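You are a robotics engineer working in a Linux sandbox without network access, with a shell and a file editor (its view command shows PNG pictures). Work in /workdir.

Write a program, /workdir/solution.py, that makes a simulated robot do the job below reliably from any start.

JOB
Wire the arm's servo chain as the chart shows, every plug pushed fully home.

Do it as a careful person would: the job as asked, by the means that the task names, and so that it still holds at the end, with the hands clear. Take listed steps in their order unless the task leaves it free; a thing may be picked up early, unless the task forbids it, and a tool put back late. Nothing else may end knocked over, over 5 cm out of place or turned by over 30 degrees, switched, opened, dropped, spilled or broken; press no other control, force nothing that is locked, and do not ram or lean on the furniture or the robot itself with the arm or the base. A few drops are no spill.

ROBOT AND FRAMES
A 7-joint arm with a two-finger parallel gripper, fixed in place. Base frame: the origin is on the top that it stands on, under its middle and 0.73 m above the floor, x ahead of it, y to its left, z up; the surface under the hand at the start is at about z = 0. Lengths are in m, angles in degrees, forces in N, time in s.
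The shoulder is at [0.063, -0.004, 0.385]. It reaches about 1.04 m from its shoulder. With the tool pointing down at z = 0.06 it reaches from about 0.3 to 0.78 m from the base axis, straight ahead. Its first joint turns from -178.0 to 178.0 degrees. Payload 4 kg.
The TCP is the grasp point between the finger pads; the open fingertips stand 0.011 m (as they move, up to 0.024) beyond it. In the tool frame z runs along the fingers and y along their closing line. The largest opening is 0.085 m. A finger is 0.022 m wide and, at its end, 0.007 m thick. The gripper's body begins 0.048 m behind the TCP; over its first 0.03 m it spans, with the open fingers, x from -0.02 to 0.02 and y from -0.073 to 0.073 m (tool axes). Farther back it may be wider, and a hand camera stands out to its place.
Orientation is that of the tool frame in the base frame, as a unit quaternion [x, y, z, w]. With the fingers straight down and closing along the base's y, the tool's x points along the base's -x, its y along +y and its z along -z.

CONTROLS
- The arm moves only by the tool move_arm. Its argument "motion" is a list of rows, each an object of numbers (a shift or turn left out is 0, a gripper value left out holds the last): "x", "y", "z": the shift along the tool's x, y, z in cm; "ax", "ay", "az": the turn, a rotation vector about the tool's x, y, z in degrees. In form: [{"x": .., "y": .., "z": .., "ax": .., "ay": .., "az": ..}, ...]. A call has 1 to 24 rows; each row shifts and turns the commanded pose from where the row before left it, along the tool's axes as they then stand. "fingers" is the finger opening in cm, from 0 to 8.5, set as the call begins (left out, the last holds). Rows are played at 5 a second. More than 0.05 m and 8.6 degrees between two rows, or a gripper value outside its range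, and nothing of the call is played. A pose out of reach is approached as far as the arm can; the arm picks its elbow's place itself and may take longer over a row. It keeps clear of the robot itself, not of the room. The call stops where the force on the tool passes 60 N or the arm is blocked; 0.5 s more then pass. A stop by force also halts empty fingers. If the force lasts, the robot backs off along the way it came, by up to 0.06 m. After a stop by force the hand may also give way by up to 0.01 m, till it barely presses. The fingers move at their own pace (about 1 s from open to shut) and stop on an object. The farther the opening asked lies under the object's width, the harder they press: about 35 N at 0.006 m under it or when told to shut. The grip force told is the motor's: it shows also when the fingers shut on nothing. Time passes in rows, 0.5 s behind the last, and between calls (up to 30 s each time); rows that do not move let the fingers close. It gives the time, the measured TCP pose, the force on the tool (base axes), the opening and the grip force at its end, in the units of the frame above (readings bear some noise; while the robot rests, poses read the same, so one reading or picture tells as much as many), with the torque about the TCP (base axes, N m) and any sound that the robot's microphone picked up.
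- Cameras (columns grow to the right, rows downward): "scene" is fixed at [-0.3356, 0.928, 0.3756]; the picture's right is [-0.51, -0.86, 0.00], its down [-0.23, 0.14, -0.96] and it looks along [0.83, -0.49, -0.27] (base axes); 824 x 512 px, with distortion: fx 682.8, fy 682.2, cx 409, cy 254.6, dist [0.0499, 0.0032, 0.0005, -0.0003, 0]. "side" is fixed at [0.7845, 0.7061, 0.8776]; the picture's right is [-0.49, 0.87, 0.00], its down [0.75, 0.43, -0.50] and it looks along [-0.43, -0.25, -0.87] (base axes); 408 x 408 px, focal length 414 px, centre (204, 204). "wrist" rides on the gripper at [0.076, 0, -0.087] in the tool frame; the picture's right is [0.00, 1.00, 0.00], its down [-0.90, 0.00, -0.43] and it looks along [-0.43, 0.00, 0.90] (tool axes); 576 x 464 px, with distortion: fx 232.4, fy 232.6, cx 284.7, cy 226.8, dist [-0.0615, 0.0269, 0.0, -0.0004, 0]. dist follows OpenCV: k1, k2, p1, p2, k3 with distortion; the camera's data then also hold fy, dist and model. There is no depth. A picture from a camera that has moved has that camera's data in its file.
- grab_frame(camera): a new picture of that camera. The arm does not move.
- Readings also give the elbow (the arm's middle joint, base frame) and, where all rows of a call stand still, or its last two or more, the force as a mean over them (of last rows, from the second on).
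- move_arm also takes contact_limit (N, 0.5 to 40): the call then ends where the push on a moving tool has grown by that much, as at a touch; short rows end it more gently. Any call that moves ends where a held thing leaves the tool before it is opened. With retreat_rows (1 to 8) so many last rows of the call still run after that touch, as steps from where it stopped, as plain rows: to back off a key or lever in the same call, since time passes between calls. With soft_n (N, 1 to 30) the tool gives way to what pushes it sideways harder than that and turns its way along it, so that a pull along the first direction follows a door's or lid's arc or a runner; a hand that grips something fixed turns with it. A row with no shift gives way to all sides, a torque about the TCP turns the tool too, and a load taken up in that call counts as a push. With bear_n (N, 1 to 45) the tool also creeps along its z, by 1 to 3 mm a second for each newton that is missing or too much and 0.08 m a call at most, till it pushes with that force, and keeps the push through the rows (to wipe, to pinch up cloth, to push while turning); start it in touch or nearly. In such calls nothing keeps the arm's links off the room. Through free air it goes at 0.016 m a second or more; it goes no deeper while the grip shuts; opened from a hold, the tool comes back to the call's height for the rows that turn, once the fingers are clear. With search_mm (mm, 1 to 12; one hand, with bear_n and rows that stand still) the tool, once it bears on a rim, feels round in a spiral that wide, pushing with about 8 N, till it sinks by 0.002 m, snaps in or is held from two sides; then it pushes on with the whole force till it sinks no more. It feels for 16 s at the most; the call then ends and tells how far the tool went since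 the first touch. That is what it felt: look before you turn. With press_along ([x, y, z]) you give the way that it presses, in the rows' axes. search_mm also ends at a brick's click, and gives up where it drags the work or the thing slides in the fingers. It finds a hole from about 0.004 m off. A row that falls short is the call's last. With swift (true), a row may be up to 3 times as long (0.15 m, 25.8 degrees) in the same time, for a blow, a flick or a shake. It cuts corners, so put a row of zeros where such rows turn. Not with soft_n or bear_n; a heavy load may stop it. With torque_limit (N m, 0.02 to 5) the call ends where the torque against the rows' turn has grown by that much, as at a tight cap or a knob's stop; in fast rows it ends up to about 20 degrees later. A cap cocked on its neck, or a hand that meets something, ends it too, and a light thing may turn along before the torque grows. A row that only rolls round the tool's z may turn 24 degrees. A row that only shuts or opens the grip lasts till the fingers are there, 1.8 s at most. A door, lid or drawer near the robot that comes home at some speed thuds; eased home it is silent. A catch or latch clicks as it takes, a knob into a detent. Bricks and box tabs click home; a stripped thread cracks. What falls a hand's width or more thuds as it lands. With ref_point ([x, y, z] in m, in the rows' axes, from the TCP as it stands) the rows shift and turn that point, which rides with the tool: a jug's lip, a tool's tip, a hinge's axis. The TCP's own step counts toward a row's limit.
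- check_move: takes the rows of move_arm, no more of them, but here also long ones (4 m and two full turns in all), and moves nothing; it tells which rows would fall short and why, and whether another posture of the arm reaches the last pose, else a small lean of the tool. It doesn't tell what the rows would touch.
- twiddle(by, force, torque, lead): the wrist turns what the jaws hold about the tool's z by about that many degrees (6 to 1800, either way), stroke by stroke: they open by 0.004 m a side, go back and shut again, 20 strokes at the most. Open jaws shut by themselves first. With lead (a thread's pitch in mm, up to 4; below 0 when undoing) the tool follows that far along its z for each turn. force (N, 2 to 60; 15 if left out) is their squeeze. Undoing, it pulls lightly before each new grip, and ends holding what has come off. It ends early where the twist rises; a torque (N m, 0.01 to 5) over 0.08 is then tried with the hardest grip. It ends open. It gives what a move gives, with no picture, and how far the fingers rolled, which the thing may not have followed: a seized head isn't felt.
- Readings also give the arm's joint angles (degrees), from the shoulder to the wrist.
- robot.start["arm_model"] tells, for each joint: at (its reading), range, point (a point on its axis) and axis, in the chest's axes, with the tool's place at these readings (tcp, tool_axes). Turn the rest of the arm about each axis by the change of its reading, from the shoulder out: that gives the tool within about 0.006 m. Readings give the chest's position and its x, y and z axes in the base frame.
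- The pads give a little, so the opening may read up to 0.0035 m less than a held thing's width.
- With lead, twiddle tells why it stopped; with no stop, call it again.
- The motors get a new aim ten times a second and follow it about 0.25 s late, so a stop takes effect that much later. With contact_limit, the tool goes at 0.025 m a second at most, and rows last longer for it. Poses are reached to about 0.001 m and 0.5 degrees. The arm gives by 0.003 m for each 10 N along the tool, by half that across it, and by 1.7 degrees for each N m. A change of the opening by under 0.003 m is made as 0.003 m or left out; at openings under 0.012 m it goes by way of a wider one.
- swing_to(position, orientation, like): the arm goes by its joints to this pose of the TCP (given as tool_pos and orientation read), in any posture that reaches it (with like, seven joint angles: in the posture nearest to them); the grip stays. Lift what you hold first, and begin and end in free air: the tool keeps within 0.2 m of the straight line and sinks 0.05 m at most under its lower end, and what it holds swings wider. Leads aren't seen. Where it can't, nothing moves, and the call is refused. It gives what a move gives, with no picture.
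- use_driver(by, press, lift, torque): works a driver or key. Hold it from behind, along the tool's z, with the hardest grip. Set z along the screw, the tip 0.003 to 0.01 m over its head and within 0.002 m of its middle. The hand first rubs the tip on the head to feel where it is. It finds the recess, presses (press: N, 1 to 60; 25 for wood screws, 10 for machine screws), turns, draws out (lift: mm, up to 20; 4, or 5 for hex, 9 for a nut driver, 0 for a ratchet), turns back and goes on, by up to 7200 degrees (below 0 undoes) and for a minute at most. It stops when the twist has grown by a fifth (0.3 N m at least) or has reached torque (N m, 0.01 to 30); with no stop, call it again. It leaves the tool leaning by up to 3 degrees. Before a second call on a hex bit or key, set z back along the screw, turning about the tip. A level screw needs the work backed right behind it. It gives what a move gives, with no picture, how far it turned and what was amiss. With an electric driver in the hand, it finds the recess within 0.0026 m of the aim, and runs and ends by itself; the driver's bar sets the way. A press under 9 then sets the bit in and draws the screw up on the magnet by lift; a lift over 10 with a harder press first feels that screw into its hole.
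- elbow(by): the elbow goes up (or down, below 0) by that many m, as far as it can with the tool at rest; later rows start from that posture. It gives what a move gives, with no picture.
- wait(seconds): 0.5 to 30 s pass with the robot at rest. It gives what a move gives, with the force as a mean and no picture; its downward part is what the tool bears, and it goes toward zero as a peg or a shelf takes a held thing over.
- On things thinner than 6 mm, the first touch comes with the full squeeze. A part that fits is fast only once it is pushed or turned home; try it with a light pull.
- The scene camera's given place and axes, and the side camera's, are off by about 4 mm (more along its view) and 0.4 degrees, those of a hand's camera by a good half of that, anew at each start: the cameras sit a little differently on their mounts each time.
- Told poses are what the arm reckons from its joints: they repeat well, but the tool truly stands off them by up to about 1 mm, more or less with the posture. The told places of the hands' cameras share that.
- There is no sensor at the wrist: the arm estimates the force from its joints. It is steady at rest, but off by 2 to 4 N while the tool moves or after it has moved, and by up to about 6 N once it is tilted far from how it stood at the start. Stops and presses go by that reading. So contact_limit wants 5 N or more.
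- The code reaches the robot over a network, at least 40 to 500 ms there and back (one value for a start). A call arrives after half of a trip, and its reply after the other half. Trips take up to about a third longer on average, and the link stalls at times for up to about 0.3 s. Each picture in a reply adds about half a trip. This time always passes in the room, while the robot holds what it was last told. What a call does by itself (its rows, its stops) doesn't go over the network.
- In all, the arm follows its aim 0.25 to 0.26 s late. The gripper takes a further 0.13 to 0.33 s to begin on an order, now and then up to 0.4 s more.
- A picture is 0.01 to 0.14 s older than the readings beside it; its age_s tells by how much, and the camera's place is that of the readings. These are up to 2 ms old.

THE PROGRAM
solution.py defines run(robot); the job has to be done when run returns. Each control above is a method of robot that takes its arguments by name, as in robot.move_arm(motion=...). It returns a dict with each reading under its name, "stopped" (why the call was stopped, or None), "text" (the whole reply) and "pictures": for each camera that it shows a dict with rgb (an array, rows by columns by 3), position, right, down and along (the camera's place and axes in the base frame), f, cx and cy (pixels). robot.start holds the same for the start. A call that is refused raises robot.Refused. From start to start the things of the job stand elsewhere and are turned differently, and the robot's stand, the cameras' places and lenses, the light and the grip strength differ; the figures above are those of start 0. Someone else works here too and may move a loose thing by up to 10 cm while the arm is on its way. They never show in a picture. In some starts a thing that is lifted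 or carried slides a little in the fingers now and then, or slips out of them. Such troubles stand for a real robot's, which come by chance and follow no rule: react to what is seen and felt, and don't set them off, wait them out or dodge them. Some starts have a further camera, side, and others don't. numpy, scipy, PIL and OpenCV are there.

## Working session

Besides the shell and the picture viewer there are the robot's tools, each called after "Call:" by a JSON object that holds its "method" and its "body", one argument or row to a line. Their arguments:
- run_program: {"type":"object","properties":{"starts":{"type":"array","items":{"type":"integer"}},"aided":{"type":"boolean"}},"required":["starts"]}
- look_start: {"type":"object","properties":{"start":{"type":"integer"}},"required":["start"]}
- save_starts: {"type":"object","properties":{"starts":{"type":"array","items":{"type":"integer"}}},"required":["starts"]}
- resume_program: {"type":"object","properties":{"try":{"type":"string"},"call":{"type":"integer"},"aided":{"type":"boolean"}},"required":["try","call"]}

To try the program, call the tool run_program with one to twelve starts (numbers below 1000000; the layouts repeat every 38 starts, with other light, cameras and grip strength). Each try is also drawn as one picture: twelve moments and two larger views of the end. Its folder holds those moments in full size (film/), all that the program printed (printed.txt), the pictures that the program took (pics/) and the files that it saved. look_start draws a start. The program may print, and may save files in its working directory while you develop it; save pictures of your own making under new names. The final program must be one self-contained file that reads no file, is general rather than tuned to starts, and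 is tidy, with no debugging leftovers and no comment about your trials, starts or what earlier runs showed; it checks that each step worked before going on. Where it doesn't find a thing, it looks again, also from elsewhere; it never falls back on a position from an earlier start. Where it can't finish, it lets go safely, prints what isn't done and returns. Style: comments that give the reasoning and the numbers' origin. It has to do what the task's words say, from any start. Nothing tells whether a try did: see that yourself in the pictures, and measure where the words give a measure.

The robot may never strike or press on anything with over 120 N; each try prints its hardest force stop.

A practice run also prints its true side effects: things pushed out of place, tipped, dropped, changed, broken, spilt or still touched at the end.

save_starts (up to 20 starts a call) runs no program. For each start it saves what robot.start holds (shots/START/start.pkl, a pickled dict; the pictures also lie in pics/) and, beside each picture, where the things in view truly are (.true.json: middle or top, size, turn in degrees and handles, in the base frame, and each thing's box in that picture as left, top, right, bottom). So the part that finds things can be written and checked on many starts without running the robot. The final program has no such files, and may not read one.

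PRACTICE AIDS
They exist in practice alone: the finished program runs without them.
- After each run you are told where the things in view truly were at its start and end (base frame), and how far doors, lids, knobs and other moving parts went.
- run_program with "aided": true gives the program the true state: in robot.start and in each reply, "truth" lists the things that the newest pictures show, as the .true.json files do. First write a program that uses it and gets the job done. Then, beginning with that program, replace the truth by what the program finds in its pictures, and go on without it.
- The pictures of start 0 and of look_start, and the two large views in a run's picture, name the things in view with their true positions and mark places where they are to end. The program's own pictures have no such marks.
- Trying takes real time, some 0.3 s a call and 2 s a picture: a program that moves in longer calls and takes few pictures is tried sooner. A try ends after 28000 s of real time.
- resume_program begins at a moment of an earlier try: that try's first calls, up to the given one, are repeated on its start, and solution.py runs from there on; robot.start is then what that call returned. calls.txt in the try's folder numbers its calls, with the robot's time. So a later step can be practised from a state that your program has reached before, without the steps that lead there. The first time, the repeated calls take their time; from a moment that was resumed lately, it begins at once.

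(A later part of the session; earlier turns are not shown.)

```bash
cd /workdir; cat src/e_arm.py src/f_plan.py
```

```text
# ---------------------------------------------------------------------------- the arm

# A pose of the tool is (x, y, z, yaw, pitch, roll). At zero angles the fingers point down
# and the camera is on the +x side. Pitch leans the hand towards the camera's side, and
# roll then leans it about the level line that a held plug lies along.
FINGERS_DOWN = np.diag([1.0, -1.0, -1.0])
CAMERA_IN_TOOL = np.array([0.076, 0.0, -0.087])
CAMERA_TILT = np.radians(25.5)  # of its view, towards the fingers
WIDE_OPEN = 0.085


def tool_axes(pose):
    return Rotation.from_euler("ZXY", [pose[3], pose[5], pose[4]]).as_matrix() @ FINGERS_DOWN


def shifted(pose, shift):
    return np.concatenate([pose[:3] + shift, pose[3:]])


def camera_pose(eye, yaw=0.0, pitch=0.0):
    """The tool pose that puts the hand camera at eye."""
    pose = np.array([*eye, yaw, pitch, 0.0])
    return shifted(pose, -tool_axes(pose) @ CAMERA_IN_TOOL)


class Arm:
    """Moves the tool between poses of the working frame and keeps the last readings."""

    def __init__(self, robot):
        self.robot = robot
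        self.frame = np.zeros(3)
        self.mount = np.zeros(6)
        self.reply = robot.start
        self.heard = []
        model = robot.start["arm_model"]
        points = np.array(model["point"])
        self.shoulder_in_base = points[1] + robot.start["chest position"]
        self.hand_length = np.linalg.norm(points[5] - model["tcp"])
        # 12 mm short of a straight elbow, where the arm still follows well in all directions.
        self.stretch = (np.linalg.norm(points[3] - points[1])
                        + np.linalg.norm(points[5] - points[3]) - 0.012)
        self.goal = np.zeros(6)
        self.goal = self.pose

    def use_frame(self, frame):
        """Work in the frame at this base pose from now on."""
        in_base = placed(self.frame, self.goal[None, :3])
        yaw = self.goal[3] + self.frame[2] - frame[2]
        self.goal = np.array([*seen_from(frame, in_base)[0], yaw, *self.goal[4:]])
        self.frame = np.asarray(frame, float)
        # Count the yaw so that turning it to 0 keeps the last joint off its stops.
        ahead = self.last_joint(np.array([0.0, SOCKET_Y[5], 0.0, 0.0]))
        self.goal[3] += ahead - wrap(ahead)

    @property
    def pose(self):
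        """The measured pose; `goal` is the commanded one, which the next rows start from."""
        position = seen_from(self.frame, np.array([self.reply["tool_pos"]]))[0]
        axes = turn_z(-self.frame[2]) @ Rotation.from_quat(self.reply["orientation"]).as_matrix()
        yaw, roll, pitch = Rotation.from_matrix(axes @ FINGERS_DOWN).as_euler("ZXY")
        return np.array([*position, self.goal[3] + wrap(yaw - self.goal[3]), pitch, roll])

    @property
    def force(self):
        return turn_z(-self.frame[2]) @ self.reply["ft_force"]

    @property
    def opening(self):
        return self.reply["grip_width"]

    @property
    def shoulder(self):
        return seen_from(self.frame, self.shoulder_in_base[None])[0]

    def overreach(self, pose):
        """By how much a pose lies beyond the arm's stretch (below 0: within it)."""
        wrist = pose[:3] - self.hand_length * tool_axes(pose)[:, 2]
        return np.linalg.norm(wrist - self.shoulder) - self.stretch

    def last_joint(self, pose):
        """The last joint's angle at a pose: it follows the yaw less the arm's bearing."""
        start, end = (p[:2] - self.shoulder[:2] for p in (self.goal, pose))
        swing = wrap(np.arctan2(end[1], end[0]) - np.arctan2(start[1], start[0]))
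        return np.radians(self.reply["joint angles"][6]) + pose[3] - self.goal[3] - swing

    def reaches(self, pose):
        return self.overreach(pose) <= 0 and abs(self.last_joint(pose)) < np.radians(165)

    def drawn_in(self, pose):
        """The pose, shifted level towards the shoulder as far as it takes to reach it."""
        while self.overreach(pose) > 0:
            inward = (self.shoulder - pose[:3]) * (1, 1, 0)
            pose = shifted(pose, 0.005 * inward / np.linalg.norm(inward))
        return pose

    def move(self, *poses, step=0.04, fingers=None, contact_limit=None, rest=0, pressing=False):
        """Go through the poses in straight lines; False if the arm was stopped.

        Rows are relative, so small errors add up. Unless the arm is `pressing` and gives
        way, a part of what it is off by is therefore taken into account.
        """
        rows, here = [], self.goal
        for pose in poses:
            change = pose - here
            # A row may hold 0.05 m and 8.6 degrees.
            count = int(max(np.linalg.norm(change[:3]) / step, np.abs(change[3:]).sum() / 0.14)) + 1
            for _ in range(count):
                axes, there = tool_axes(here), here + change / count
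                shift = 100 * axes.T @ (there - here)[:3]
                turn = Rotation.from_matrix(axes.T @ tool_axes(there)).as_rotvec(degrees=True)
                rows.append(dict(zip(("x", "y", "z", "ax", "ay", "az"), map(float, [*shift, *turn]))))
                here = there
        rows += [{"x": 0.0}] * rest
        options = {}
        if fingers is not None:
            options["fingers"] = float(100 * fingers)
        if contact_limit is not None:
            options["contact_limit"] = contact_limit
        self.heard = []
        for first in range(0, len(rows), 24):
            self.reply = self.robot.move_arm(motion=rows[first:first + 24], **options)
            self.heard += [line for line in self.reply["text"].splitlines() if line.startswith("heard")]
            if self.reply["stopped"]:
                self.goal = self.pose
                return False
        self.goal = here
        if poses and not pressing:
            self.goal = here + 0.3 * (self.pose - here)
        return True

    def grip(self, opening):
        return self.move(fingers=opening, rest=1)

    def hears(self, sound):
        return any(sound in line for line in self.heard)

    def picture(self):
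        return self.robot.grab_frame(camera="wrist")["pictures"]["wrist"]

    def look(self, on_hand=True):
        return View(self.picture(), self.frame, self.mount, on_hand)




# ---------------------------------------------------------------------------- planning

FINGERTIP = 0.0235  # beyond the TCP, at the openings used here
# The hand's outline at heights above the fingertips: its half width across the closing
# line, and how far it stands out beyond a pad along that line.
HAND_HEIGHTS = np.array([0.0, 0.025, 0.037, 0.044, 0.050, 0.070, 0.087])
HAND_ACROSS = np.array([0.011, 0.011, 0.0135, 0.0135, 0.0195, 0.0195, 0.0375])
HAND_BEYOND = np.array([0.007, 0.010, 0.016, 0.025, 0.033, 0.045, 0.050])
RAIL_EDGES = np.vstack([grid([x], np.arange(-0.05, 0.58, 0.004), [z]) for x, z in
                        ((RAIL_FRONT, 0.008), (0.0, 0.03), (0.0, 0.052), (0.0, MODULE_TOP))])
PLUG_WIDTH = 2 * BODY_HALF[1]


@dataclass
class Grasp:
    pose: np.ndarray
    opening: float
    width: float  # of what the pads close on
    cost: float
    entry: np.ndarray = None  # from the pose to where the open jaws come down

    @property
    def way_in(self):
        """Down beside the thing, level till over it, and down round it."""
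        return [shifted(self.pose, self.entry), shifted(self.pose, self.entry[2] * UP), self.pose]


def hand_pose(point, yaw, pitch, roll, opening, lowest=0.002):
    """The tool pose with the fingertips round a point, and no corner of them under `lowest`."""
    pose = np.array([*point, yaw, pitch, roll])
    dip = 0.011 * abs(np.sin(pitch)) + (opening / 2 + 0.007) * abs(np.sin(roll))
    # 2.5 mm under a plug's axis the tips hold it well and still pass over cables on the bench.
    pose[2] = max(point[2] - 0.0025, dip + lowest)
    return shifted(pose, -FINGERTIP * tool_axes(pose)[:, 2])


def plug_points(plug):
    """Points on a plug's upper edges, from its nose to the stiff start of its cable."""
    local = np.vstack([grid(spread(0.013, 0.0065), spread(0.008, 0.008), [0.0075]),
                       grid([-0.025, -0.019, 0.019], spread(0.005, 0.005), [0.004]),
                       [[0.028, 0.0, 0.0]]])
    return plug.pose[:3] + local @ plug.axes.T


def crowding(gap):
    """The cost of passing something by this gap. Places are seen to 1 or 2 mm."""
    return np.inf if gap < 0.0015 else 100 * max(0.006 - gap, 0)


class Surroundings:
    """What may be in the way of one plug: hard things, and cables that give way."""

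    def __init__(self, leads, lead, plug):
        plugs = [other for each in leads for other in each.plugs if other is not plug]
        self.hard = np.vstack([RAIL_EDGES] + [plug_points(other) for other in plugs])
        own = lead.cable_from(plug)[round(0.12 / TRACE_STEP):]
        self.cables = np.vstack([own] + [each.cable for each in leads if each is not lead])
        # Traced heights are good to about 2 mm; what is that low lies on the bench.
        self.cables[self.cables[:, 2] < 0.0055, 2] = CABLE_RADIUS

    def hard_gap(self, pose, opening):
        """How far the nearest hard thing above the fingertips is from the hand."""
        x, y, z = ((self.hard - pose[:3]) @ tool_axes(pose)).T
        height = FINGERTIP - z
        beside = np.maximum(np.abs(x) - np.interp(height, HAND_HEIGHTS, HAND_ACROSS),
                            np.abs(y) - opening / 2 - np.interp(height, HAND_HEIGHTS, HAND_BEYOND))
        return beside[height > -0.0005].min(initial=1.0)

    def cable_gap(self, pose, opening, under=np.inf, astride=np.inf):
        """The same for the jaws and the cables `under` a height.

        The flanks above the jaws only nudge a cable aside. Cables higher than `astride`
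        may run between the jaws.
        """
        cables = self.cables[self.cables[:, 2] < under]
        x, y, z = ((cables - pose[:3]) @ tool_axes(pose)).T
        across = np.abs(y) - opening / 2 - HAND_BEYOND[0]
        across = np.where(cables[:, 2] > astride, np.maximum(across, opening / 2 - np.abs(y)), across)
        beside = np.maximum(np.abs(x) - HAND_ACROSS[0], across) - CABLE_RADIUS
        return beside[z - CABLE_RADIUS < FINGERTIP + 0.0005].min(initial=1.0)

    def entered(self, arm, grasp, top, astride=False):
        """The grasp with its best entry and whole cost; `top` is the height of the thing.

        Where another cable hangs over the thing, the jaws come down beside that cable and
        push it away with their outsides. For a mere shift they may also go astride it.
        """
        pose, opening = grasp.pose, grasp.opening
        cost = grasp.cost + crowding(self.hard_gap(pose, opening))
        if cost == np.inf or not arm.reaches(pose):
            return replace(grasp, cost=np.inf)
        ways = [(crowding(self.cable_gap(pose, opening)), np.zeros(3))]
        if astride:
            ways.append((0.3 + crowding(self.cable_gap(pose, opening, astride=top - 0.002)), np.zeros(3)))
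        tips = pose[2] - FINGERTIP * np.cos(pose[4]) * np.cos(pose[5])
        for angle in range(0, 360, 30) if min(way[0] for way in ways) > 0.3 else ():
            # Along the thing the jaws slide low; from elsewhere they pass over it.
            lift = max(top + 0.002 - tips, 0.0) if angle % 180 else 0.0
            left_behind = crowding(self.cable_gap(pose, opening, under=tips + lift + 0.004))
            for length in np.arange(0.008, 0.045, 0.008) if left_behind < np.inf else ():
                entry = length * heading(pose[3] + np.radians(angle)) + lift * UP
                there = shifted(pose, entry)
                if self.hard_gap(there, opening) < 0.002 or not arm.reaches(there):
                    break
                landing = crowding(self.cable_gap(there, opening) - 0.001)
                ways.append((0.15 + 12 * length + left_behind + landing, entry))
        extra, entry = min(ways, key=lambda way: way[0])
        return replace(grasp, cost=cost + extra, entry=entry)

    def over_nose(self, plug, moved):
        """How far the plug, so moved, must be drawn back to rise without hooking a cable."""
        x, y, z = ((self.cables - plug.pose[:3] - moved) @ plug.axes).T
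        over = (np.abs(y) < 0.014) & (z > -0.003) & (x > -0.032) & (x < 0.0)
        return (x[over] + 0.036).max(initial=0.0)

    def carry_height(self, start, end):
        """A height for a plug's axis that takes it over all cables between two places."""
        way = np.linspace(start[:2], end[:2], 30)
        near = distance.cdist(self.cables[:, :2], way).min(axis=1) < 0.045
        return np.clip(self.cables[near, 2].max(initial=0.0) + 0.022, SOCKET_Z + 0.004, 0.085)


def seat_pose(arm, plug, hold, socket):
    """The tool pose that has the plug, taken at `hold`, home in a socket; None if there is none.

    The pads centre a plug, but friction keeps it leaning in them as it was taken.
    """
    in_hand = (plug.pose[:3] - hold[:3]) @ tool_axes(hold) * (1, 0, 1)
    home = socket_point(socket) + (BODY_HALF[0], 0, 0)
    # The red plug's pin is round, so the hand may lean about it to reach farther.
    rolls = np.radians([0, -6, 6, -12, 12, -18, 18, -24, 24])
    for roll in rolls if plug.colour == "red" else [hold[5] - plug.pose[5]]:
        pose = np.array([*home, 0.0, hold[4] - plug.pose[4], roll])
        pose = shifted(pose, -tool_axes(pose) @ in_hand)
        x, _, z = (np.array([0.0, home[1], MODULE_TOP]) - pose[:3]) @ tool_axes(pose)
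        clears_module = -x - np.interp(FINGERTIP - z, HAND_HEIGHTS, HAND_ACROSS) > 0.001
        if clears_module and arm.reaches(shifted(pose, (0.04, 0, 0))):
            return pose
    return None


def plan_pick(arm, around, plug, socket):
    """The best grasp that takes the plug from where it lies into the socket, or None."""
    grasps = []
    for roll, pitch, along, opening in itertools.product(
            np.radians([0, -8, 8, -15, 15]), np.radians([0, -6, 6, -12, 12]),
            (0.004, 0.008), (0.032, 0.026, 0.022)):
        # Square on and with the pads on most of the body, the plug stays put under the push.
        cost = 5 * abs(roll) + abs(pitch) + 80 * (along - 0.004) + 20 * (0.032 - opening)
        pose = hand_pose(plug.point(along), *(plug.pose[3:] + (0, pitch, roll)), opening)
        grasps.append(Grasp(pose, opening, PLUG_WIDTH, cost))
    best = Grasp(None, 0.0, 0.0, np.inf)
    for grasp in sorted(grasps, key=lambda grasp: grasp.cost):
        if grasp.cost < best.cost and seat_pose(arm, plug, grasp.pose, socket) is not None:
            grasp = around.entered(arm, grasp, plug_points(plug)[:, 2].max())
            best = min(best, grasp, key=lambda grasp: grasp.cost)
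    return best if best.cost < np.inf else None


def holds_for_shift(arm, around, lead, plug):
    """The best hold at each of some places on a plug and on the cable behind it."""
    cable = lead.cable_from(plug)
    places = [(plug.point(along), plug.pose[3], PLUG_WIDTH, 5 * abs(along))
              for along in (0.003, -0.008, 0.013)]
    for step in range(3, 21, 2):
        tangent = cable[step + 2] - cable[step - 2]
        yaw = np.arctan2(tangent[1], tangent[0])
        places.append((cable[step], yaw, 2 * CABLE_RADIUS, 0.3 + 0.05 * step))
    # Skew, pitch, roll, and the room between the jaws beside the thing.
    styles = grid(np.radians([0, -25, 25]), np.radians([0, -15, 15, -30, 30]),
                  np.radians([0, -8, 8, -15, 15]), [0.009, 0.016, 0.028])
    costs = np.abs(styles - (0, 0, 0, 0.016)) @ (1, 1, 2, 10)
    holds = []
    for point, yaw, width, cost in places:
        best = Grasp(None, 0.0, 0.0, np.inf)
        for (skew, pitch, roll, room), extra in zip(styles[np.argsort(costs)], np.sort(costs)):
            if cost + extra < best.cost:
                opening = width + room + 0.026 * abs(skew)
                facing = wrap(2 * (yaw + skew)) / 2  # either way round will do
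                pose = hand_pose(point, facing, pitch, roll, opening, lowest=0.0003)
                grasp = around.entered(arm, Grasp(pose, opening, width, cost + extra),
                                       point[2] + max(width / 2, 0.005), astride=True)
                best = min(best, grasp, key=lambda grasp: grasp.cost)
        if best.cost < np.inf:
            holds.append(best)
    return holds


def plan_shift(arm, around, lead, plug):
    """A hold, and a pose to drag it to, that leave the plug free to be picked; or None."""
    places = []
    obstacles = np.vstack([around.hard, around.cables])[:, :2]
    for dx, dy, turn in grid(spread(0.09, 0.015), spread(0.09, 0.015), [0.0, 0.5, 1.0]):
        yaw = plug.pose[3] - turn * np.clip(plug.pose[3], -np.pi / 2, np.pi / 2)
        x, y = plug.pose[:2] + (dx, dy)
        moved = Plug(plug.colour, np.array([x, y, BODY_HALF[2], yaw, 0, 0]))
        slack = CABLE_LENGTH - np.linalg.norm(moved.point(SLEEVE_END) - lead.cable_from(plug)[-1])
        if not (0.05 < x < 0.21 and -0.03 < y < 0.59) or np.hypot(dx, dy) < 0.02 or slack < 0.08:
            continue
        pose = hand_pose(moved.point(0.004), yaw, 0, 0, 0.032)
        gap = min(around.hard_gap(pose, 0.032), around.cable_gap(pose, 0.032),
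                  distance.cdist(plug_points(moved)[:, :2], obstacles).min())
        cost = (6 * np.hypot(dx, dy) + 0.4 * abs(yaw - plug.pose[3]) + 0.8 * max(abs(yaw) - 1.4, 0)
                + 60 * max(0.015 - gap, 0) + 20 * max(arm.overreach(pose) + 0.015, 0))
        places.append((cost, moved))
    places.sort(key=lambda place: place[0])
    plans = []
    for grasp in sorted(holds_for_shift(arm, around, lead, plug), key=lambda grasp: grasp.cost)[:6]:
        held = seen_from(plug.pose[[0, 1, 3]], grasp.pose[None, :3])
        for cost, moved in places[:40]:
            end = np.array([*placed(moved.pose[[0, 1, 3]], held)[0], *grasp.pose[3:]])
            end[3] += moved.pose[3] - plug.pose[3]
            way = np.linspace(grasp.pose, end, 8)
            if (arm.reaches(end) and np.linalg.norm((end - grasp.pose)[:2]) > 0.02
                    and min(around.hard_gap(pose, grasp.width) for pose in way) > 0):
                # A high cable that the hand pushes along springs back over the plug; a low one cannot.
                touches = [around.cable_gap(pose, grasp.width, under=0.018) < 0 for pose in way[2:]]
                pushed = np.linalg.norm((way[-1] - way[np.argmax(touches + [True]) + 1])[:2])
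                plans.append((grasp.cost + cost + 20 * pushed, grasp, end))
    return min(plans, key=lambda plan: plan[0])[1:] if plans else None
```

```bash
cd /workdir; cat src/g_job.py
```

```text
# ---------------------------------------------------------------------------- the job

class Retry(Exception):
    """A step did not work out; the hand is empty, and a new look will tell how to go on."""


def locate_rail(arm):
    """Find the rail, work in its frame from then on, and return the servos' numbers."""
    views = [View(picture, on_hand=name == "wrist") for name, picture in arm.robot.start["pictures"].items()]
    rough = find_rail(views)
    high = arm.goal.copy()
    high[2] = max(high[2], 0.33)  # the fingers pass over the chart, which is 0.265 m high
    arm.move(arm.drawn_in(high), fingers=WIDE_OPEN)
    bearing = np.arctan2(high[1], high[0])
    for swing in np.radians([0, 45, -45, -90, 90]):
        if rough is not None:
            break
        arm.move(np.array([*(0.5 * heading(bearing + swing) + 0.4 * UP), high[3] + swing, 0, 0]))
        views.append(View(arm.picture()))
        rough = find_rail(views)
    if rough is None:
        raise Trouble("the rail of modules is not to be seen")
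    arm.use_frame(rough)
    for x, y in ((0.09, 0.25), (0.09, 0.10), (0.17, 0.20), (0.03, 0.35)):
        arm.move(arm.drawn_in(camera_pose((x, y, 0.41))))
        arm.reply = arm.robot.elbow(by=0.3)
        rough = find_rail([View(arm.picture())])
        if rough is None:
            continue
        arm.use_frame(rough)
        pictures = []
        for y, yaw in zip(np.linspace(0.06, 0.46, 5), np.radians([30, -30, 0, 30, -30])):
            # From 0.21 m, half way between above and in front.
            eye = (0, y, SOCKET_Z) + 0.21 * np.sqrt(0.5) * (heading(yaw) + UP)
            arm.move(arm.drawn_in(camera_pose(eye, yaw, np.radians(25))))
            pictures.append(arm.picture())
        measured = measure_rail(pictures, rough)
        if measured is None:
            continue
        arm.use_frame(measured[0])
        arm.mount = measured[1]
        numbers = read_servo_numbers([View(picture, *measured) for picture in pictures])
        if numbers is not None:
            return numbers
    raise Trouble("the sockets or the servos' numbers could not be made out")


def connections(numbers):
    """The chart's leads in its order: a name, the colour and the two sockets."""
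    servo_in = {number: BUS_SOCKET + 1 + 2 * place for place, number in enumerate(numbers)}
    chart = [("battery DC to controller DC", "red", DC_SOCKETS),
             ("BUS to 1 IN", "white", (BUS_SOCKET, servo_in[1]))]
    return chart + [(f"{n} OUT to {n + 1} IN", "white", (servo_in[n] + 1, servo_in[n + 1])) for n in (1, 2, 3)]


def socket_ends(lead, sockets):
    """Which plug goes to which socket, so that the loop between them is not twisted."""
    steps = np.diff(lead.cable, axis=0)
    angles = np.unwrap(np.arctan2(steps[:, 1], steps[:, 0]))
    # From the first socket along the rail, a loop turns left by half a turn.
    leftwards = angles[-1] - angles[0] + 3 * (lead.plugs[1].pose[1] - lead.plugs[0].pose[1])
    return list(zip(lead.plugs, sorted(sockets, reverse=bool(leftwards < 0))))


class Job:
    # The hand camera's place and the hand's pitch in degrees: a row straight over the
    # sockets and a row over the bench's edge, so that most places are seen from three sides.
    SURVEY = [(0.05, 0.04, 0.30, -10), (0.24, 0.13, 0.32, -3), (0.05, 0.26, 0.30, -10),
              (0.24, 0.39, 0.32, -3), (0.05, 0.48, 0.30, -10)]
    GUARD = 8  # N: above the force reading's drift, and about what pulls a plug out

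    def __init__(self, arm, chart):
        self.arm, self.chart = arm, chart
        self.seated = {}  # socket: the plug that snapped into it
        self.leads, self.views = [], []  # as of the last survey
        self.setbacks = 0  # since the last plug went in

    # -- looking

    def survey(self):
        """Find all five leads anew; if one is missing, look again from between the places."""
        arm = self.arm
        for offset in ((0, 0, 0), (0.06, 0.09, -0.06), (0.03, -0.10, -0.03)):
            views = []
            for *eye, pitch in self.SURVEY if arm.goal[1] < 0.26 else self.SURVEY[::-1]:
                pose = arm.drawn_in(camera_pose(np.add(eye, offset), 0.0, np.radians(pitch)))
                arm.move(pose, fingers=WIDE_OPEN)
                views.append(arm.look())
            leads = []
            for colour in ("red", "white"):
                evidence = Evidence(views, colour)
                self.check_seated(evidence)
                plugs = [plug for plug in self.seated.values() if plug.colour == colour]
                loose = [plug for plug in find_plugs(evidence)
                         if all(np.linalg.norm(plug.pose[:3] - other.pose[:3]) > 0.02 for other in plugs)]
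                leads += pair_up(evidence, plugs + loose, self.leads)
            if len(leads) == len(self.chart):
                break
        self.leads, self.views = leads, views

    def check_seated(self, evidence):
        """Note how far each seated plug stands out, and forget those that have come out."""
        for socket, plug in list(self.seated.items()):
            if plug.colour == evidence.colour:
                outline = Outline(evidence, plug.pose[:3], 0.001)
                gaps = np.arange(0.0, NOSE[plug.colour], 0.001)
                fits = [outline.contrast(shifted(plug.pose, (gap, 0, 0))) for gap in gaps]
                plug.gap = gaps[np.argmax(fits)]
                if max(fits) < 0.3:  # 0.6 to 0.9 with a plug, about 0 without
                    print(f"The plug has come out of socket {socket}.")
                    del self.seated[socket]

    def look_closely(self, plug, pose):
        """The plug as two near views show it; the second is from over the grasp's pose."""
        arm, axes = self.arm, tool_axes(pose)
        over = shifted(pose, -0.085 * axes[:, 2])  # the open fingers stay above the modules
        aside = min((shifted(over, 0.06 * side * axes[:, 1] + 0.015 * UP) for side in (-1, 1)), key=arm.overreach)
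        views = []
        for place in (aside, over):
            arm.move(arm.drawn_in(place))
            views.append(arm.look())
        near, both = (Outline(Evidence(some, plug.colour), plug.pose[:3], 0.001)
                      for some in (views, views + self.views))
        found = both.plug_near(plug.pose)
        if near.contrast(found.pose) < 0.5 or np.linalg.norm((found.pose - plug.pose)[:2]) > 0.006:
            raise Retry("the plug is no longer where it was seen")
        return found

    # -- handling

    def take(self, grasp):
        arm, way = self.arm, grasp.way_in
        back = -tool_axes(grasp.pose)[:, 2]
        arm.move(shifted(way[0], 0.075 * back), fingers=grasp.opening, rest=2)
        landed = arm.move(*way, contact_limit=10)
        if landed:
            arm.grip(0.0)
        if not landed or not grasp.width - 0.0035 < arm.opening < grasp.width + 0.003:
            self.let_go(grasp.opening, shifted(arm.goal, 0.017 * UP), shifted(way[0], 0.017 * UP))
            raise Retry("the fingers did not close on the lead alone")

    def let_go(self, opening, *way_out):
        """Open no wider than needed, go this way, and then leave along the fingers.

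        A cable that is bent round a finger clings to it and would tear its plugs out.
        If the hand feels one, it gives way to its pull till the cable falls off.
        """
        arm = self.arm
        arm.grip(opening)
        arm.move(*way_out, contact_limit=self.GUARD)
        low = arm.goal
        for _ in range(4):
            idle = arm.force
            if arm.move(shifted(low, (low[2] - 0.19) * tool_axes(low)[:, 2]), contact_limit=self.GUARD):
                return
            pull = (arm.force - idle) * (1, 1, 0)
            low = shifted(low, 0.03 * pull / max(np.linalg.norm(pull), 1.0))
            low[[0, 2]] = np.maximum(low[[0, 2]], (0.05, 0.05))
            arm.move(low, contact_limit=self.GUARD)
        raise Trouble("the hand is caught in a cable")

    def shift(self, lead, plug):
        """Drag a plug along the bench to where it can be picked."""
        around = Surroundings(self.leads, lead, plug)
        plan = plan_shift(self.arm, around, lead, plug)
        if plan is None:
            raise Retry("no way to get at the plug")
        grasp, end = plan
        self.look_closely(plug, grasp.pose)
        self.take(grasp)
        self.arm.move(shifted(grasp.pose, 0.002 * UP), shifted(end, 0.002 * UP), contact_limit=self.GUARD)
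        # A plug that its cable turns back may jam between jaws that open only a little.
        roomy = [opening for opening in (0.038, 0.048) if around.hard_gap(end, opening) > 0]
        # Back the same way, just over the plug, so that any cable pushed along lies slack again.
        way_back = [self.arm.goal, grasp.pose, grasp.way_in[0]]
        self.let_go(max([grasp.opening] + roomy), *(shifted(pose, 0.017 * UP) for pose in way_back))

    def plug_in(self, lead, seen, socket):
        arm, around = self.arm, Surroundings(self.leads, lead, seen)
        plug = self.look_closely(seen, plan_pick(arm, around, seen, socket).pose)
        grasp = plan_pick(arm, around, plug, socket)
        if grasp is None:
            return self.shift(lead, seen)
        seat = seat_pose(arm, plug, grasp.pose, socket)
        self.take(grasp)
        # The plug lies in the hand as the hand really stood, but centred between the pads.
        missed = (arm.pose - grasp.pose)[:3] @ tool_axes(grasp.pose) * (1, 0, 1)
        seat = shifted(seat, tool_axes(seat) @ missed)
        # Out as the jaws came in, but never nose first, and back from under any cable.
        tail = heading(plug.pose[3])
        out = grasp.entry - min(grasp.entry @ tail, 0.0) * tail
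        free = arm.drawn_in(shifted(grasp.pose, out + around.over_nose(plug, out) * tail + 0.001 * UP))
        front = shifted(seat, (NOSE[plug.colour] + 0.012, 0, 0))
        rise = around.carry_height(free, front)
        way = [grasp.way_in[1], shifted(grasp.pose, out), free,
               shifted(free, max(rise - plug.pose[2] - out[2], 0) * UP),
               shifted(front, (rise - SOCKET_Z) * UP), front]
        carried = arm.move(*way, contact_limit=self.GUARD)
        if arm.opening < 0.01:
            self.let_go(0.026)
            raise Retry("the plug slipped out of the fingers")
        if carried and self.push_home(seat, plug.colour):
            pose = np.array([BODY_HALF[0], SOCKET_Y[socket], SOCKET_Z, 0, 0, seat[5] * (plug.colour == "red")])
            self.seated[socket] = Plug(plug.colour, pose, socket=socket)
            self.let_go(0.026)
            return
        # Lay it back where it was, to take it afresh.
        above = arm.goal.copy()
        above[2] = max(above[2], way[3][2])
        arm.move(above, way[3], shifted(free, -out[2] * UP), contact_limit=self.GUARD)
        self.let_go(grasp.opening)
        raise Retry("the plug did not sit right in the fingers" if carried else "the cable was caught")

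    def push_home(self, seat, colour):
        """Push the held plug in till it snaps. True if it did; else it is drawn back out."""
        arm, nose = self.arm, NOSE[colour]
        # The socket takes a nose that is up to 2 mm off. A plug that slides in the fingers
        # mostly sinks, so higher aims come first.
        for dy, dz in ((0, 0), (0, 0.003), (0, -0.003), (0.002, 0), (-0.002, 0), (0, 0.006)):
            aim = shifted(seat, (0, dy, dz))
            before = shifted(aim, (nose + 0.005, 0, 0))
            arm.move(before, step=0.01)
            aim[1:3] += (arm.goal - arm.pose)[1:3]
            outcome = self.press(aim, nose)
            if outcome == "home":
                return True
            arm.move(before, step=0.008)
            if outcome == "stuck":
                break
        return False

    def press(self, seat, nose):
        """Push ever harder towards the seat: the plug ends "home", "blocked" or "stuck"."""
        arm = self.arm
        idle = arm.force[0]
        goal = shifted(seat, (nose, 0, 0))
        # Plugs snap at 17 to 30 N; from about 33 N on they slide back between the pads.
        for wanted in (13, 18, 23, 27, 30, 33):
            # The arm gives 0.7 mm and tips by 0.09 degrees for each N.
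            goal[0] -= 0.0007 * max(wanted - (arm.force[0] - idle), 2)
            goal[4] = seat[4] + np.radians(0.09) * wanted * (wanted > 13)
            arm.move(goal.copy(), step=0.004, pressing=True)
            to_go = arm.pose[0] - seat[0]
            if arm.hears("snap"):
                arm.move(shifted(seat, (to_go, 0, 0)), step=0.005, pressing=True)
                return "home"
            if arm.force[0] - idle > 13 and to_go > nose - 0.0022:
                return "blocked"
            if to_go < -0.003:
                break
        return "stuck"

    # -- deciding

    def next_move(self, colour, sockets):
        """The lead, its plug and the socket to go on with, and whether it can be picked."""
        begun = [lead for lead in self.leads if lead.sockets & set(sockets)]
        loose = [lead for lead in self.leads if lead.plugs[0].colour == colour and not lead.sockets]
        if begun:
            socket, = set(sockets) - set(self.seated)
            choices = [(0.0, begun[0], plug, socket) for plug in begun[0].plugs if plug.socket is None]
        elif not set(sockets) & set(self.seated):
            # The loops advance along the rail, so the first lead is the next to be buried.
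            # The plug with farther to go is first: it pulls its mate along and does not push it.
            choices = [(np.mean([end.pose[1] for end in lead.plugs]) - 0.1 * abs(plug.pose[1] - SOCKET_Y[socket]),
                        lead, plug, socket) for lead in loose for plug, socket in socket_ends(lead, sockets)]
        else:
            choices = []
        ranked = []
        for cost, lead, plug, socket in choices:
            grasp = plan_pick(self.arm, Surroundings(self.leads, lead, plug), plug, socket)
            ranked.append((cost + 0.015 * (3 if grasp is None else grasp.cost), lead, plug, socket, grasp is not None))
        if not ranked:
            raise Retry("the lead was not found")
        return min(ranked, key=lambda choice: choice[0])[1:]

    def missing(self):
        return [line for line in self.chart if not set(line[2]) <= set(self.seated)]

    def work(self):
        while True:
            self.survey()
            if not self.missing():
                return
            name, colour, sockets = self.missing()[0]
            try:
                lead, plug, socket, pickable = self.next_move(colour, sockets)
                if pickable and self.setbacks % 3 != 2:
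                    self.plug_in(lead, plug, socket)
                    if socket in self.seated:
                        self.setbacks = 0
                        continue
                else:
                    self.shift(lead, plug)
            except Retry as reason:
                print(f"{name}: {reason}")
            self.setbacks += 1
            if self.setbacks > 6:
                raise Trouble(f"{name} would not go in")


def run(robot):
    arm = Arm(robot)
    job = None
    try:
        job = Job(arm, connections(locate_rail(arm)))
        job.work()
        print("All five leads are plugged in.")
    except Trouble as reason:
        print(f"Stopped: {reason}.")
```

```bash
cd /workdir; cat src/d_plugs.py; cat dev/hook.py
```

```text
# ---------------------------------------------------------------------------- the plugs

def lead_evidence(view):
    """For each colour of lead, two layers: how much a pixel looks like it, and counts."""
    red, green, blue = np.moveaxis(np.log(cv2.GaussianBlur(view.rgb, (0, 0), 0.6) + 10), -1, 0)
    side = 2 * int(0.025 * view.focal[0] / view.position[2]) + 1
    square = np.ones((side, side), np.uint8)

    def above_ground(image):
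        """What stands out from its surroundings and is under 50 mm wide."""
        return image - cv2.morphologyEx(cv2.GaussianBlur(image, (0, 0), 2.0), cv2.MORPH_OPEN, square)

    # Differences of logarithms depend neither on the light nor on a colour cast.
    # The red lead is 0.8 to 1.1 redder than the bench, a white one 0.3, a brown floor 0.45.
    redder = red - green - np.percentile(red - green, 15)
    is_red = ramp(redder, 0.45, 0.8) * ramp(above_ground(redder), 0.1, 0.25)
    near_red = cv2.dilate(is_red, np.ones((5, 5), np.uint8))
    # Paler and less green than the bench: 0.3 on a plug's top, 0.17 on its shaded side.
    is_white = ramp(above_ground((red + blue) / 2 - 0.8 * green), 0.07, 0.2) * (1 - near_red)
    # Where a lead of the other colour shows, it may hide this one.
    return {"white": np.dstack([is_white, view.clear * (1 - near_red)]),
            "red": np.dstack([is_red, view.clear * (1 - is_white)])}


class Evidence:
    """What several views of the same still scene say about leads of one colour."""

    def __init__(self, views, colour):
        self.views, self.colour = views, colour
        self.layers = [lead_evidence(view)[colour] for view in views]

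    def at(self, points):
        """Likeness and weight at points, a row for each view; the pale rail tells nothing."""
        values = []
        for view, layers in zip(self.views, self.layers):
            found = view.sample(layers, points)
            if self.colour == "white":
                eye = view.position
                foot = eye + (points - eye) * (eye[2] / (eye[2] - points[..., 2:]))
                found[..., 1] *= (foot[..., 0] > RAIL_FRONT) | (np.abs(foot[..., 1] - 0.26) > RAIL_HALF)
            values.append(found)
        return np.moveaxis(np.array(values), -1, 0)


@dataclass(eq=False)
class Plug:
    colour: str
    pose: np.ndarray  # of the body's middle, as a tool's pose; its x points to the cable
    fit: float = 1.0
    socket: int = None
    gap: float = 0.0  # between a seated plug and its socket

    @property
    def axes(self):
        return tool_axes(self.pose) @ FINGERS_DOWN

    def point(self, along):
        return self.pose[:3] + np.multiply.outer(along, self.axes[:, 0])


def outside_box(eyes, rays, middle, axes, half):
    """How far each ray passes outside a box (below 0: through it), by separating axes."""
    rays, offsets = rays @ axes, (eyes - middle) @ axes
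    gaps = []
    for i, j in ((0, 1), (1, 2), (2, 0)):
        a, b = rays[:, i], rays[:, j]
        gap = np.abs(offsets[:, i] * b - offsets[:, j] * a) - half[i] * np.abs(b) - half[j] * np.abs(a)
        gaps.append(gap / (np.hypot(a, b) + 1e-9))
    return np.max(gaps, axis=0)


GLARE = 0.0004  # by so much a bright thing looks wider on each side


class Outline:
    """The rays of all views round one place, to compare a plug's outline with."""

    def __init__(self, evidence, middle, pixel):
        self.colour = evidence.colour
        square = grid(spread(0.032, pixel), spread(0.032, pixel), [0.0])
        points = middle + square[np.linalg.norm(square, axis=1) < 0.032]
        likeness, weight = evidence.at(points)
        view, point = np.nonzero(weight > 0.5)
        self.likeness = likeness[view, point]
        self.eyes = np.array([v.position for v in evidence.views])[view]
        self.rays = points[point] - self.eyes
        self.rays /= np.linalg.norm(self.rays, axis=1, keepdims=True)
        self.area = pixel ** 2

    def gaps(self, pose, rays=slice(None)):
        """How far the rays pass outside the body with its sleeve, and outside the nose."""
        plug = Plug(self.colour, pose)
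        axes = plug.axes
        body, sleeve, nose = (outside_box(self.eyes[rays], self.rays[rays], plug.point(along), axes, half)
                              for along, half in ((0.0, BODY_HALF), (0.017, (0.004, 0.0035, 0.0035)),
                                                  (-0.0195, (0.0065, 0.006, 0.004))))
        return np.minimum(body, sleeve), nose

    def near(self, pose, reach=0.004):
        """The rays within reach of the outline. The metal nose is now bright, now dark."""
        gap, nose = self.gaps(pose)
        return gap, (gap < reach) & ((nose > 0.001) | (gap < 0) | (self.colour == "red"))

    def contrast(self, pose):
        """How much more the inside of the outline looks like a lead than its surroundings."""
        gap, near = self.near(pose)
        inside, around = self.likeness[near & (gap < -0.001)], self.likeness[near & (gap > 0.0015)]
        if min(len(inside), len(around)) * self.area < 1.5e-4:  # half of what one view gives
            return 0.0
        return inside.mean() - 0.7 * around.mean()

    def fitted(self, pose, flat=False):
        """The pose near this one whose outline runs along the most edges.

        Where another white thing touches the plug in a view, there is no edge, and that
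        stretch pulls neither way. With `flat` the plug is taken to lie on the bench.
        """
        free = [0, 1, 3] if flat else list(range(6))
        unit = np.repeat([0.001, 0.07], 3)[free]
        lying = np.array([0, 0, BODY_HALF[2], 0, 0, 0])

        def posed(scaled):
            whole = lying.copy()
            whole[free] = scaled * unit
            return whole

        scaled = pose[free] / unit
        for blur in (0.0018, 0.001):
            rays = np.nonzero(self.near(posed(scaled), 3.5 * blur)[1])[0]
            likeness = self.likeness[rays]

            def misfit(scaled, rays=rays, likeness=likeness, blur=blur):
                gap = (self.gaps(posed(scaled), rays)[0] - GLARE) / blur
                edges = (likeness - 0.5) @ (-gap * np.exp(-gap ** 2 / 2))
                holes = (1 - likeness) @ special.expit(-3 * gap - 3)
                unusual = (posed(scaled) - lying)[[2, 4, 5]] / (0.01, 0.12, 0.08)
                return (holes - edges) * self.area / 0.001 ** 2 + unusual @ unusual

            scaled = optimize.minimize(misfit, scaled, method="L-BFGS-B",
                                       options={"maxiter": 12, "eps": 0.01, "ftol": 1e-4}).x
        pose = posed(scaled)
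        return np.concatenate([pose[:3], wrap(pose[3:])])

    def plug_near(self, pose):
        """The plug near this pose. Nearly all lie flat, and so they are fitted best."""
        flat = self.fitted(pose, flat=True)
        if self.contrast(flat) < 0.92:
            free = self.fitted(pose)
            again = self.fitted(free, flat=True)
            flat = max(flat, again, key=self.contrast)
            if self.contrast(free) > self.contrast(flat) + 0.05:
                return Plug(self.colour, free, self.contrast(free))
        return Plug(self.colour, flat, self.contrast(flat))


def find_plugs(evidence, x_range=(0.015, 0.42), y_range=(-0.13, 0.72)):
    """The loose plugs of the evidence's colour, the clearest first."""
    cell = 0.002
    heights = np.array([0.0075, 0.016, 0.025, 0.034, 0.043])
    xs, ys = np.arange(*x_range, cell), np.arange(*y_range, cell)
    points = grid(xs, ys, heights).reshape(len(xs), len(ys), len(heights), 3)
    likeness, weight = evidence.at(points)
    # Only a plug's body is solid over 10 mm in all views that see the place.
    solid = (1 - (1 - likeness) * weight).min(axis=0) * (weight.sum(axis=0) > 0.9)
    solid = ndimage.uniform_filter(solid, (5, 5, 1))
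    # More views, a wider blob and a lower place make the likelier middle.
    rank = (solid + 0.3 * ndimage.uniform_filter(solid, (5, 5, 1)) - 2 * heights
            + 0.1 * np.minimum(weight.sum(axis=0), 2))
    peaks = (solid > 0.75) & (rank == ndimage.maximum_filter(rank, (7, 7, 3)))
    plugs = []
    for seed in points[peaks][np.argsort(-rank[peaks])][:40]:
        if any(np.linalg.norm((seed - plug.pose[:3])[:2]) < 0.012 for plug in plugs):
            continue
        outline = Outline(evidence, seed, 0.0015)
        best = max((np.array([*seed, yaw, 0, 0]) for yaw in np.radians(np.arange(0, 180, 15))),
                   key=outline.contrast)
        if outline.contrast(best) < 0.3:
            continue
        ways = [outline.plug_near(best + (0, 0, 0, turn, 0, 0)) for turn in (0, np.pi)]
        if max(plug.fit for plug in ways) < 0.55:
            continue
        # The end that a cable leaves from is the tail.
        costs = [Trace(evidence, plug, 0.06, beam=100).cost[-1].min() for plug in ways]
        plug = ways[np.argmin(np.array(costs) - 20 * np.array([plug.fit for plug in ways]))]
        if min(costs) < 12 and plug.fit > 0.55:
            plugs.append(plug)
    kept = []
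    for plug in sorted(plugs, key=lambda plug: -plug.fit):
        if all(np.linalg.norm(plug.pose[:3] - other.pose[:3]) > 0.014 for other in kept):
            kept.append(plug)
    return kept


# ---------------------------------------------------------------------------- the cables

TRACE_STEP = 0.005
UNPAIRED = 25.0  # the cost of a plug left without a mate; a cable costs 7 to 25


class Trace:
    """The likeliest ways that a cable takes from a plug, by a beam search in 3D."""

    # Turns to the side and up in one step; the tightest is a bend of 10 mm radius.
    TURNS = np.radians(grid([-28, -16, -7, 0, 7, 16, 28], [-16, -6, 0, 6, 16]))

    def __init__(self, evidence, plug, length, beam=500):
        state = np.array([[*plug.point(SLEEVE_END), plug.pose[3], -plug.pose[4]]])
        self.states, self.cost, self.parent = [state], [np.zeros(1)], [np.zeros(1, int)]
        bending = 0.25 * (self.TURNS ** 2).sum(axis=1) / np.radians(16) ** 2
        for _ in range(round(length / TRACE_STEP)):
            angles = (state[:, None, 3:] + self.TURNS).reshape(-1, 2)
            parent = np.repeat(np.arange(len(state)), len(self.TURNS))
            points = state[parent, :3] + TRACE_STEP * self.direction(angles)
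            likeness, weight = evidence.at(points)
            # A place that no view sees costs as much as a faint stretch of cable.
            unlike = ((-np.log(0.04 + 0.96 * likeness) * weight).sum(axis=0) + 0.15) / (weight.sum(axis=0) + 0.15)
            # A cable sags, but sinks below the bench only past its edge, 0.24 m out or more.
            sunk = np.maximum(CABLE_RADIUS - points[:, 2], 0) * np.where(points[:, 0] < 0.24, 400, 10)
            cost = self.cost[-1][parent] + np.tile(bending, len(state)) + unlike + sunk + np.abs(points[:, 2])
            state = np.column_stack([points, angles])
            # Keep the best of each kind, or near copies of one way crowd out the others.
            order = np.argsort(cost)[:12 * beam]
            kinds = np.round(state[order] / (0.0025, 0.0025, 0.004, 0.25, 0.35)) @ 1000.0 ** np.arange(-2, 3)
            keep = order[np.sort(np.unique(kinds, return_index=True)[1])[:beam]]
            state = state[keep]
            self.states.append(state)
            self.cost.append(cost[keep])
            self.parent.append(parent[keep])

    @staticmethod
    def direction(angles):
        return heading(angles[:, 0]) * np.cos(angles[:, 1:]) + UP * np.sin(angles[:, 1:])

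    def path(self, step, index):
        """The points from the plug to one state of one step."""
        points = []
        for k in range(step, -1, -1):
            points.append(self.states[k][index, :3])
            index = self.parent[k][index]
        return np.array(points[::-1])

    def joined(self, other):
        """The cost and the points of the best cable that goes on to the other trace's plug.

        All cables are equally long. That tells them apart where they run side by side.
        """
        best = np.inf, None
        whole = round(CABLE_LENGTH / TRACE_STEP)
        for steps in range(whole - 4, whole + 5):
            mine, theirs = steps // 2, steps - steps // 2
            ends = [np.column_stack([s[:, :3] / 0.002, sign * self.direction(s[:, 3:]) / 0.3])
                    for s, sign in ((self.states[mine], 1), (other.states[theirs], -1))]
            cost = (distance.cdist(*ends, "sqeuclidean") + self.cost[mine][:, None] + other.cost[theirs]
                    + 0.5 * (steps - whole) ** 2)
            i, j = np.unravel_index(np.argmin(cost), cost.shape)
            if cost[i, j] < best[0]:
                best = cost[i, j], np.vstack([self.path(mine, i), other.path(theirs, j)[-2::-1]])
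        return best


@dataclass(eq=False)
class Lead:
    plugs: tuple
    cable: np.ndarray  # from the first plug's sleeve to the second's
    cost: float

    def cable_from(self, plug):
        return self.cable if plug is self.plugs[0] else self.cable[::-1]

    def mate(self, plug):
        return self.plugs[plug is self.plugs[0]]

    @property
    def sockets(self):
        return {plug.socket for plug in self.plugs} - {None}

    def lies_like(self, other):
        gaps = distance.cdist(*([plug.pose[:3] for plug in lead.plugs] for lead in (self, other)))
        return gaps.min(axis=1).max() < 0.006


def pair_up(evidence, plugs, known):
    """The leads that explain the plugs best, taken all together.

    Where two readings are about as good, a lead that was known to lie so keeps its ends.
    """
    traces = [Trace(evidence, plug, CABLE_LENGTH / 2 + 2 * TRACE_STEP) for plug in plugs]
    leads, costs = {}, {}
    for i, j in itertools.combinations(range(len(plugs)), 2):
        cost, cable = traces[i].joined(traces[j])
        lead = leads[i, j] = Lead((plugs[i], plugs[j]), cable, cost)
        costs[i, j] = cost - 10 * any(lead.lies_like(other) for other in known)

    @functools.cache
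    def best(rest):
        if len(rest) < 2:
            return UNPAIRED * len(rest), []
        first, others = rest[0], rest[1:]
        cost, pairs = best(others)
        choices = [(cost + UNPAIRED, pairs)]
        for other in others:
            cost, pairs = best(tuple(k for k in others if k != other))
            choices.append((cost + costs[first, other], pairs + [(first, other)]))
        return min(choices)

    return [leads[pair] for pair in best(tuple(range(len(plugs))))[1]]


# ---- development hooks
import pickle as _pk, time as _tm, traceback as _tb
_run=run
def run(robot):
    L=dict(pics=[],ev=[]); F=open('trace.txt','w'); st={'truth':None,'clock':0}
    def say(*a):
        F.write('%6.1f '%st['clock']+' '.join(str(x) for x in a)+'\n'); F.flush()
    def f6(p): return '(%.1f %.1f %.1f|%.0f %.0f %.0f)'%(*(np.array(p[:3])*1e3),*np.degrees(p[3:6]))
    def picture(self):
        o=self.robot.grab_frame(camera='wrist'); p=o['pictures']['wrist']
        st['truth']=o.get('truth')
        L['pics'].append(dict({k:v for k,v in p.items() if k!='rgb'},truth=o.get('truth'),frame=self.frame.copy(),mount=self.mount.copy(),tool=self.pose,opening=self.opening,clock=st['clock']))
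        return p
    Arm.picture=picture
    om=Arm.move
    def move(self,*poses,**k):
        r=om(self,*poses,**k); st['clock']=self.reply['clock']
        if k.get('pressing') or not r or self.heard or np.linalg.norm(self.pose[:3]-self.goal[:3])>0.005:
            if not r or any('snap' not in h for h in self.heard): say(' !'+('stop%.0f'%np.linalg.norm(self.force) if not r else '')+','.join(h[7:] for h in self.heard))
            say('   mv',f6(self.goal),'at',f6(self.pose),'F',np.round(self.force,1),'w %.1f'%(self.opening*1e3),self.reply['stopped'] or '',self.heard or '')
        return r
    Arm.move=move
    def wrapm(cls,name,fn):
        o=getattr(cls,name)
        def w(self,*a,**k):
            n0=len(L['pics']); t=_tm.process_time()
            if name=='push_home': st['verbose']=True
            try: r=o(self,*a,**k)
            except Retry as e:
                say(name,'RETRY',e,'pics',n0,len(L['pics'])); raise
            finally: st['verbose']=False
            fn(self,a,r,n0,_tm.process_time()-t); return r
        setattr(cls,name,w)
    def sv(self,a,r,n0,t):
        L['ev'].append(dict(kind='survey',pics=(n0,len(L['pics'])),seated={k:(p.colour,p.pose) for k,p in self.seated.items()},leads=[([(p.colour,p.pose,p.socket,p.fit) for p in l.plugs],l.cable,l.cost) for l in self.leads]))
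        say('survey',len([e for e in L['ev'] if e['kind']=='survey'])-1,'pics',n0,len(L['pics']),'cpu %.0f'%t,'costs',[round(l.cost) for l in self.leads],[sorted(l.sockets) for l in self.leads if l.sockets])
    wrapm(Job,'survey',sv)
    def lc(self,a,r,n0,t):
        L['ev'].append(dict(kind='close',pics=(n0,len(L['pics'])),colour=r.colour,guess=a[0].pose,pose=r.pose)); say(' close',f6(r.pose),'pics',n0)
    wrapm(Job,'look_closely',lc)
    wrapm(Job,'next_move',lambda self,a,r,n0,t: say('next','%d<-(%.0f %.0f %.0f|%.0f)'%(r[2],*(r[1].pose[:3]*1e3),np.degrees(r[1].pose[3])),'' if r[3] else 'SHIFT'))
    wrapm(Job,'take',lambda self,a,r,n0,t: say(' take p%.0f r%.0f o%.0f c%.1f w%.1f'%(*np.degrees(a[0].pose[4:]),a[0].opening*1e3,a[0].cost,self.arm.opening*1e3)+(' e%.0f,%.0f,%.0f'%tuple(turn_z(-a[0].pose[3])@a[0].entry*1e3) if a[0].entry.any() else '')))
    wrapm(Job,'plug_in',lambda *a: None)
    wrapm(Job,'shift',lambda self,a,r,n0,t: say(' shifted to',f6(self.arm.goal)))
    def inhand(arm,tag):
        arm.picture(); t=st['truth']
        if not t: return
        best=None
        for th in (t if isinstance(t,list) else t['things']):
            if th['name'] in('bus plug','power plug'):
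                c=seen_from(arm.frame,np.array([th['centre']]))[0]
                d=(c-arm.pose[:3])@tool_axes(arm.pose)
                if best is None or np.linalg.norm(d-(0,0,.02))<np.linalg.norm(best[0]-(0,0,.02)): best=d,np.degrees(wrap(np.radians(th['yaw']-90)-arm.frame[2]-arm.pose[3])),th['tilt']
        if best: say(' %s#%d'%(tag,len(L['pics'])-1),'[%.0f %.0f %.0f y%.0f t%.0f]'%(*(best[0]*1e3),best[1],best[2]))
    ot=Job.take
    def tk(self,*a,**k):
        r=ot(self,*a,**k); inhand(self.arm,'got'); return r
    Job.take=tk
    op=Job.push_home
    def ph(self,*a,**k):
        inhand(self.arm,'pre'); return op(self,*a,**k)
    Job.push_home=ph
    wrapm(Job,'press',lambda self,a,r,n0,t: say(' '+r))
    try: _run(robot)
    except Exception:
        say(_tb.format_exc()); print('CRASH')
    finally: _pk.dump(L,open('log.pkl','wb'))
```

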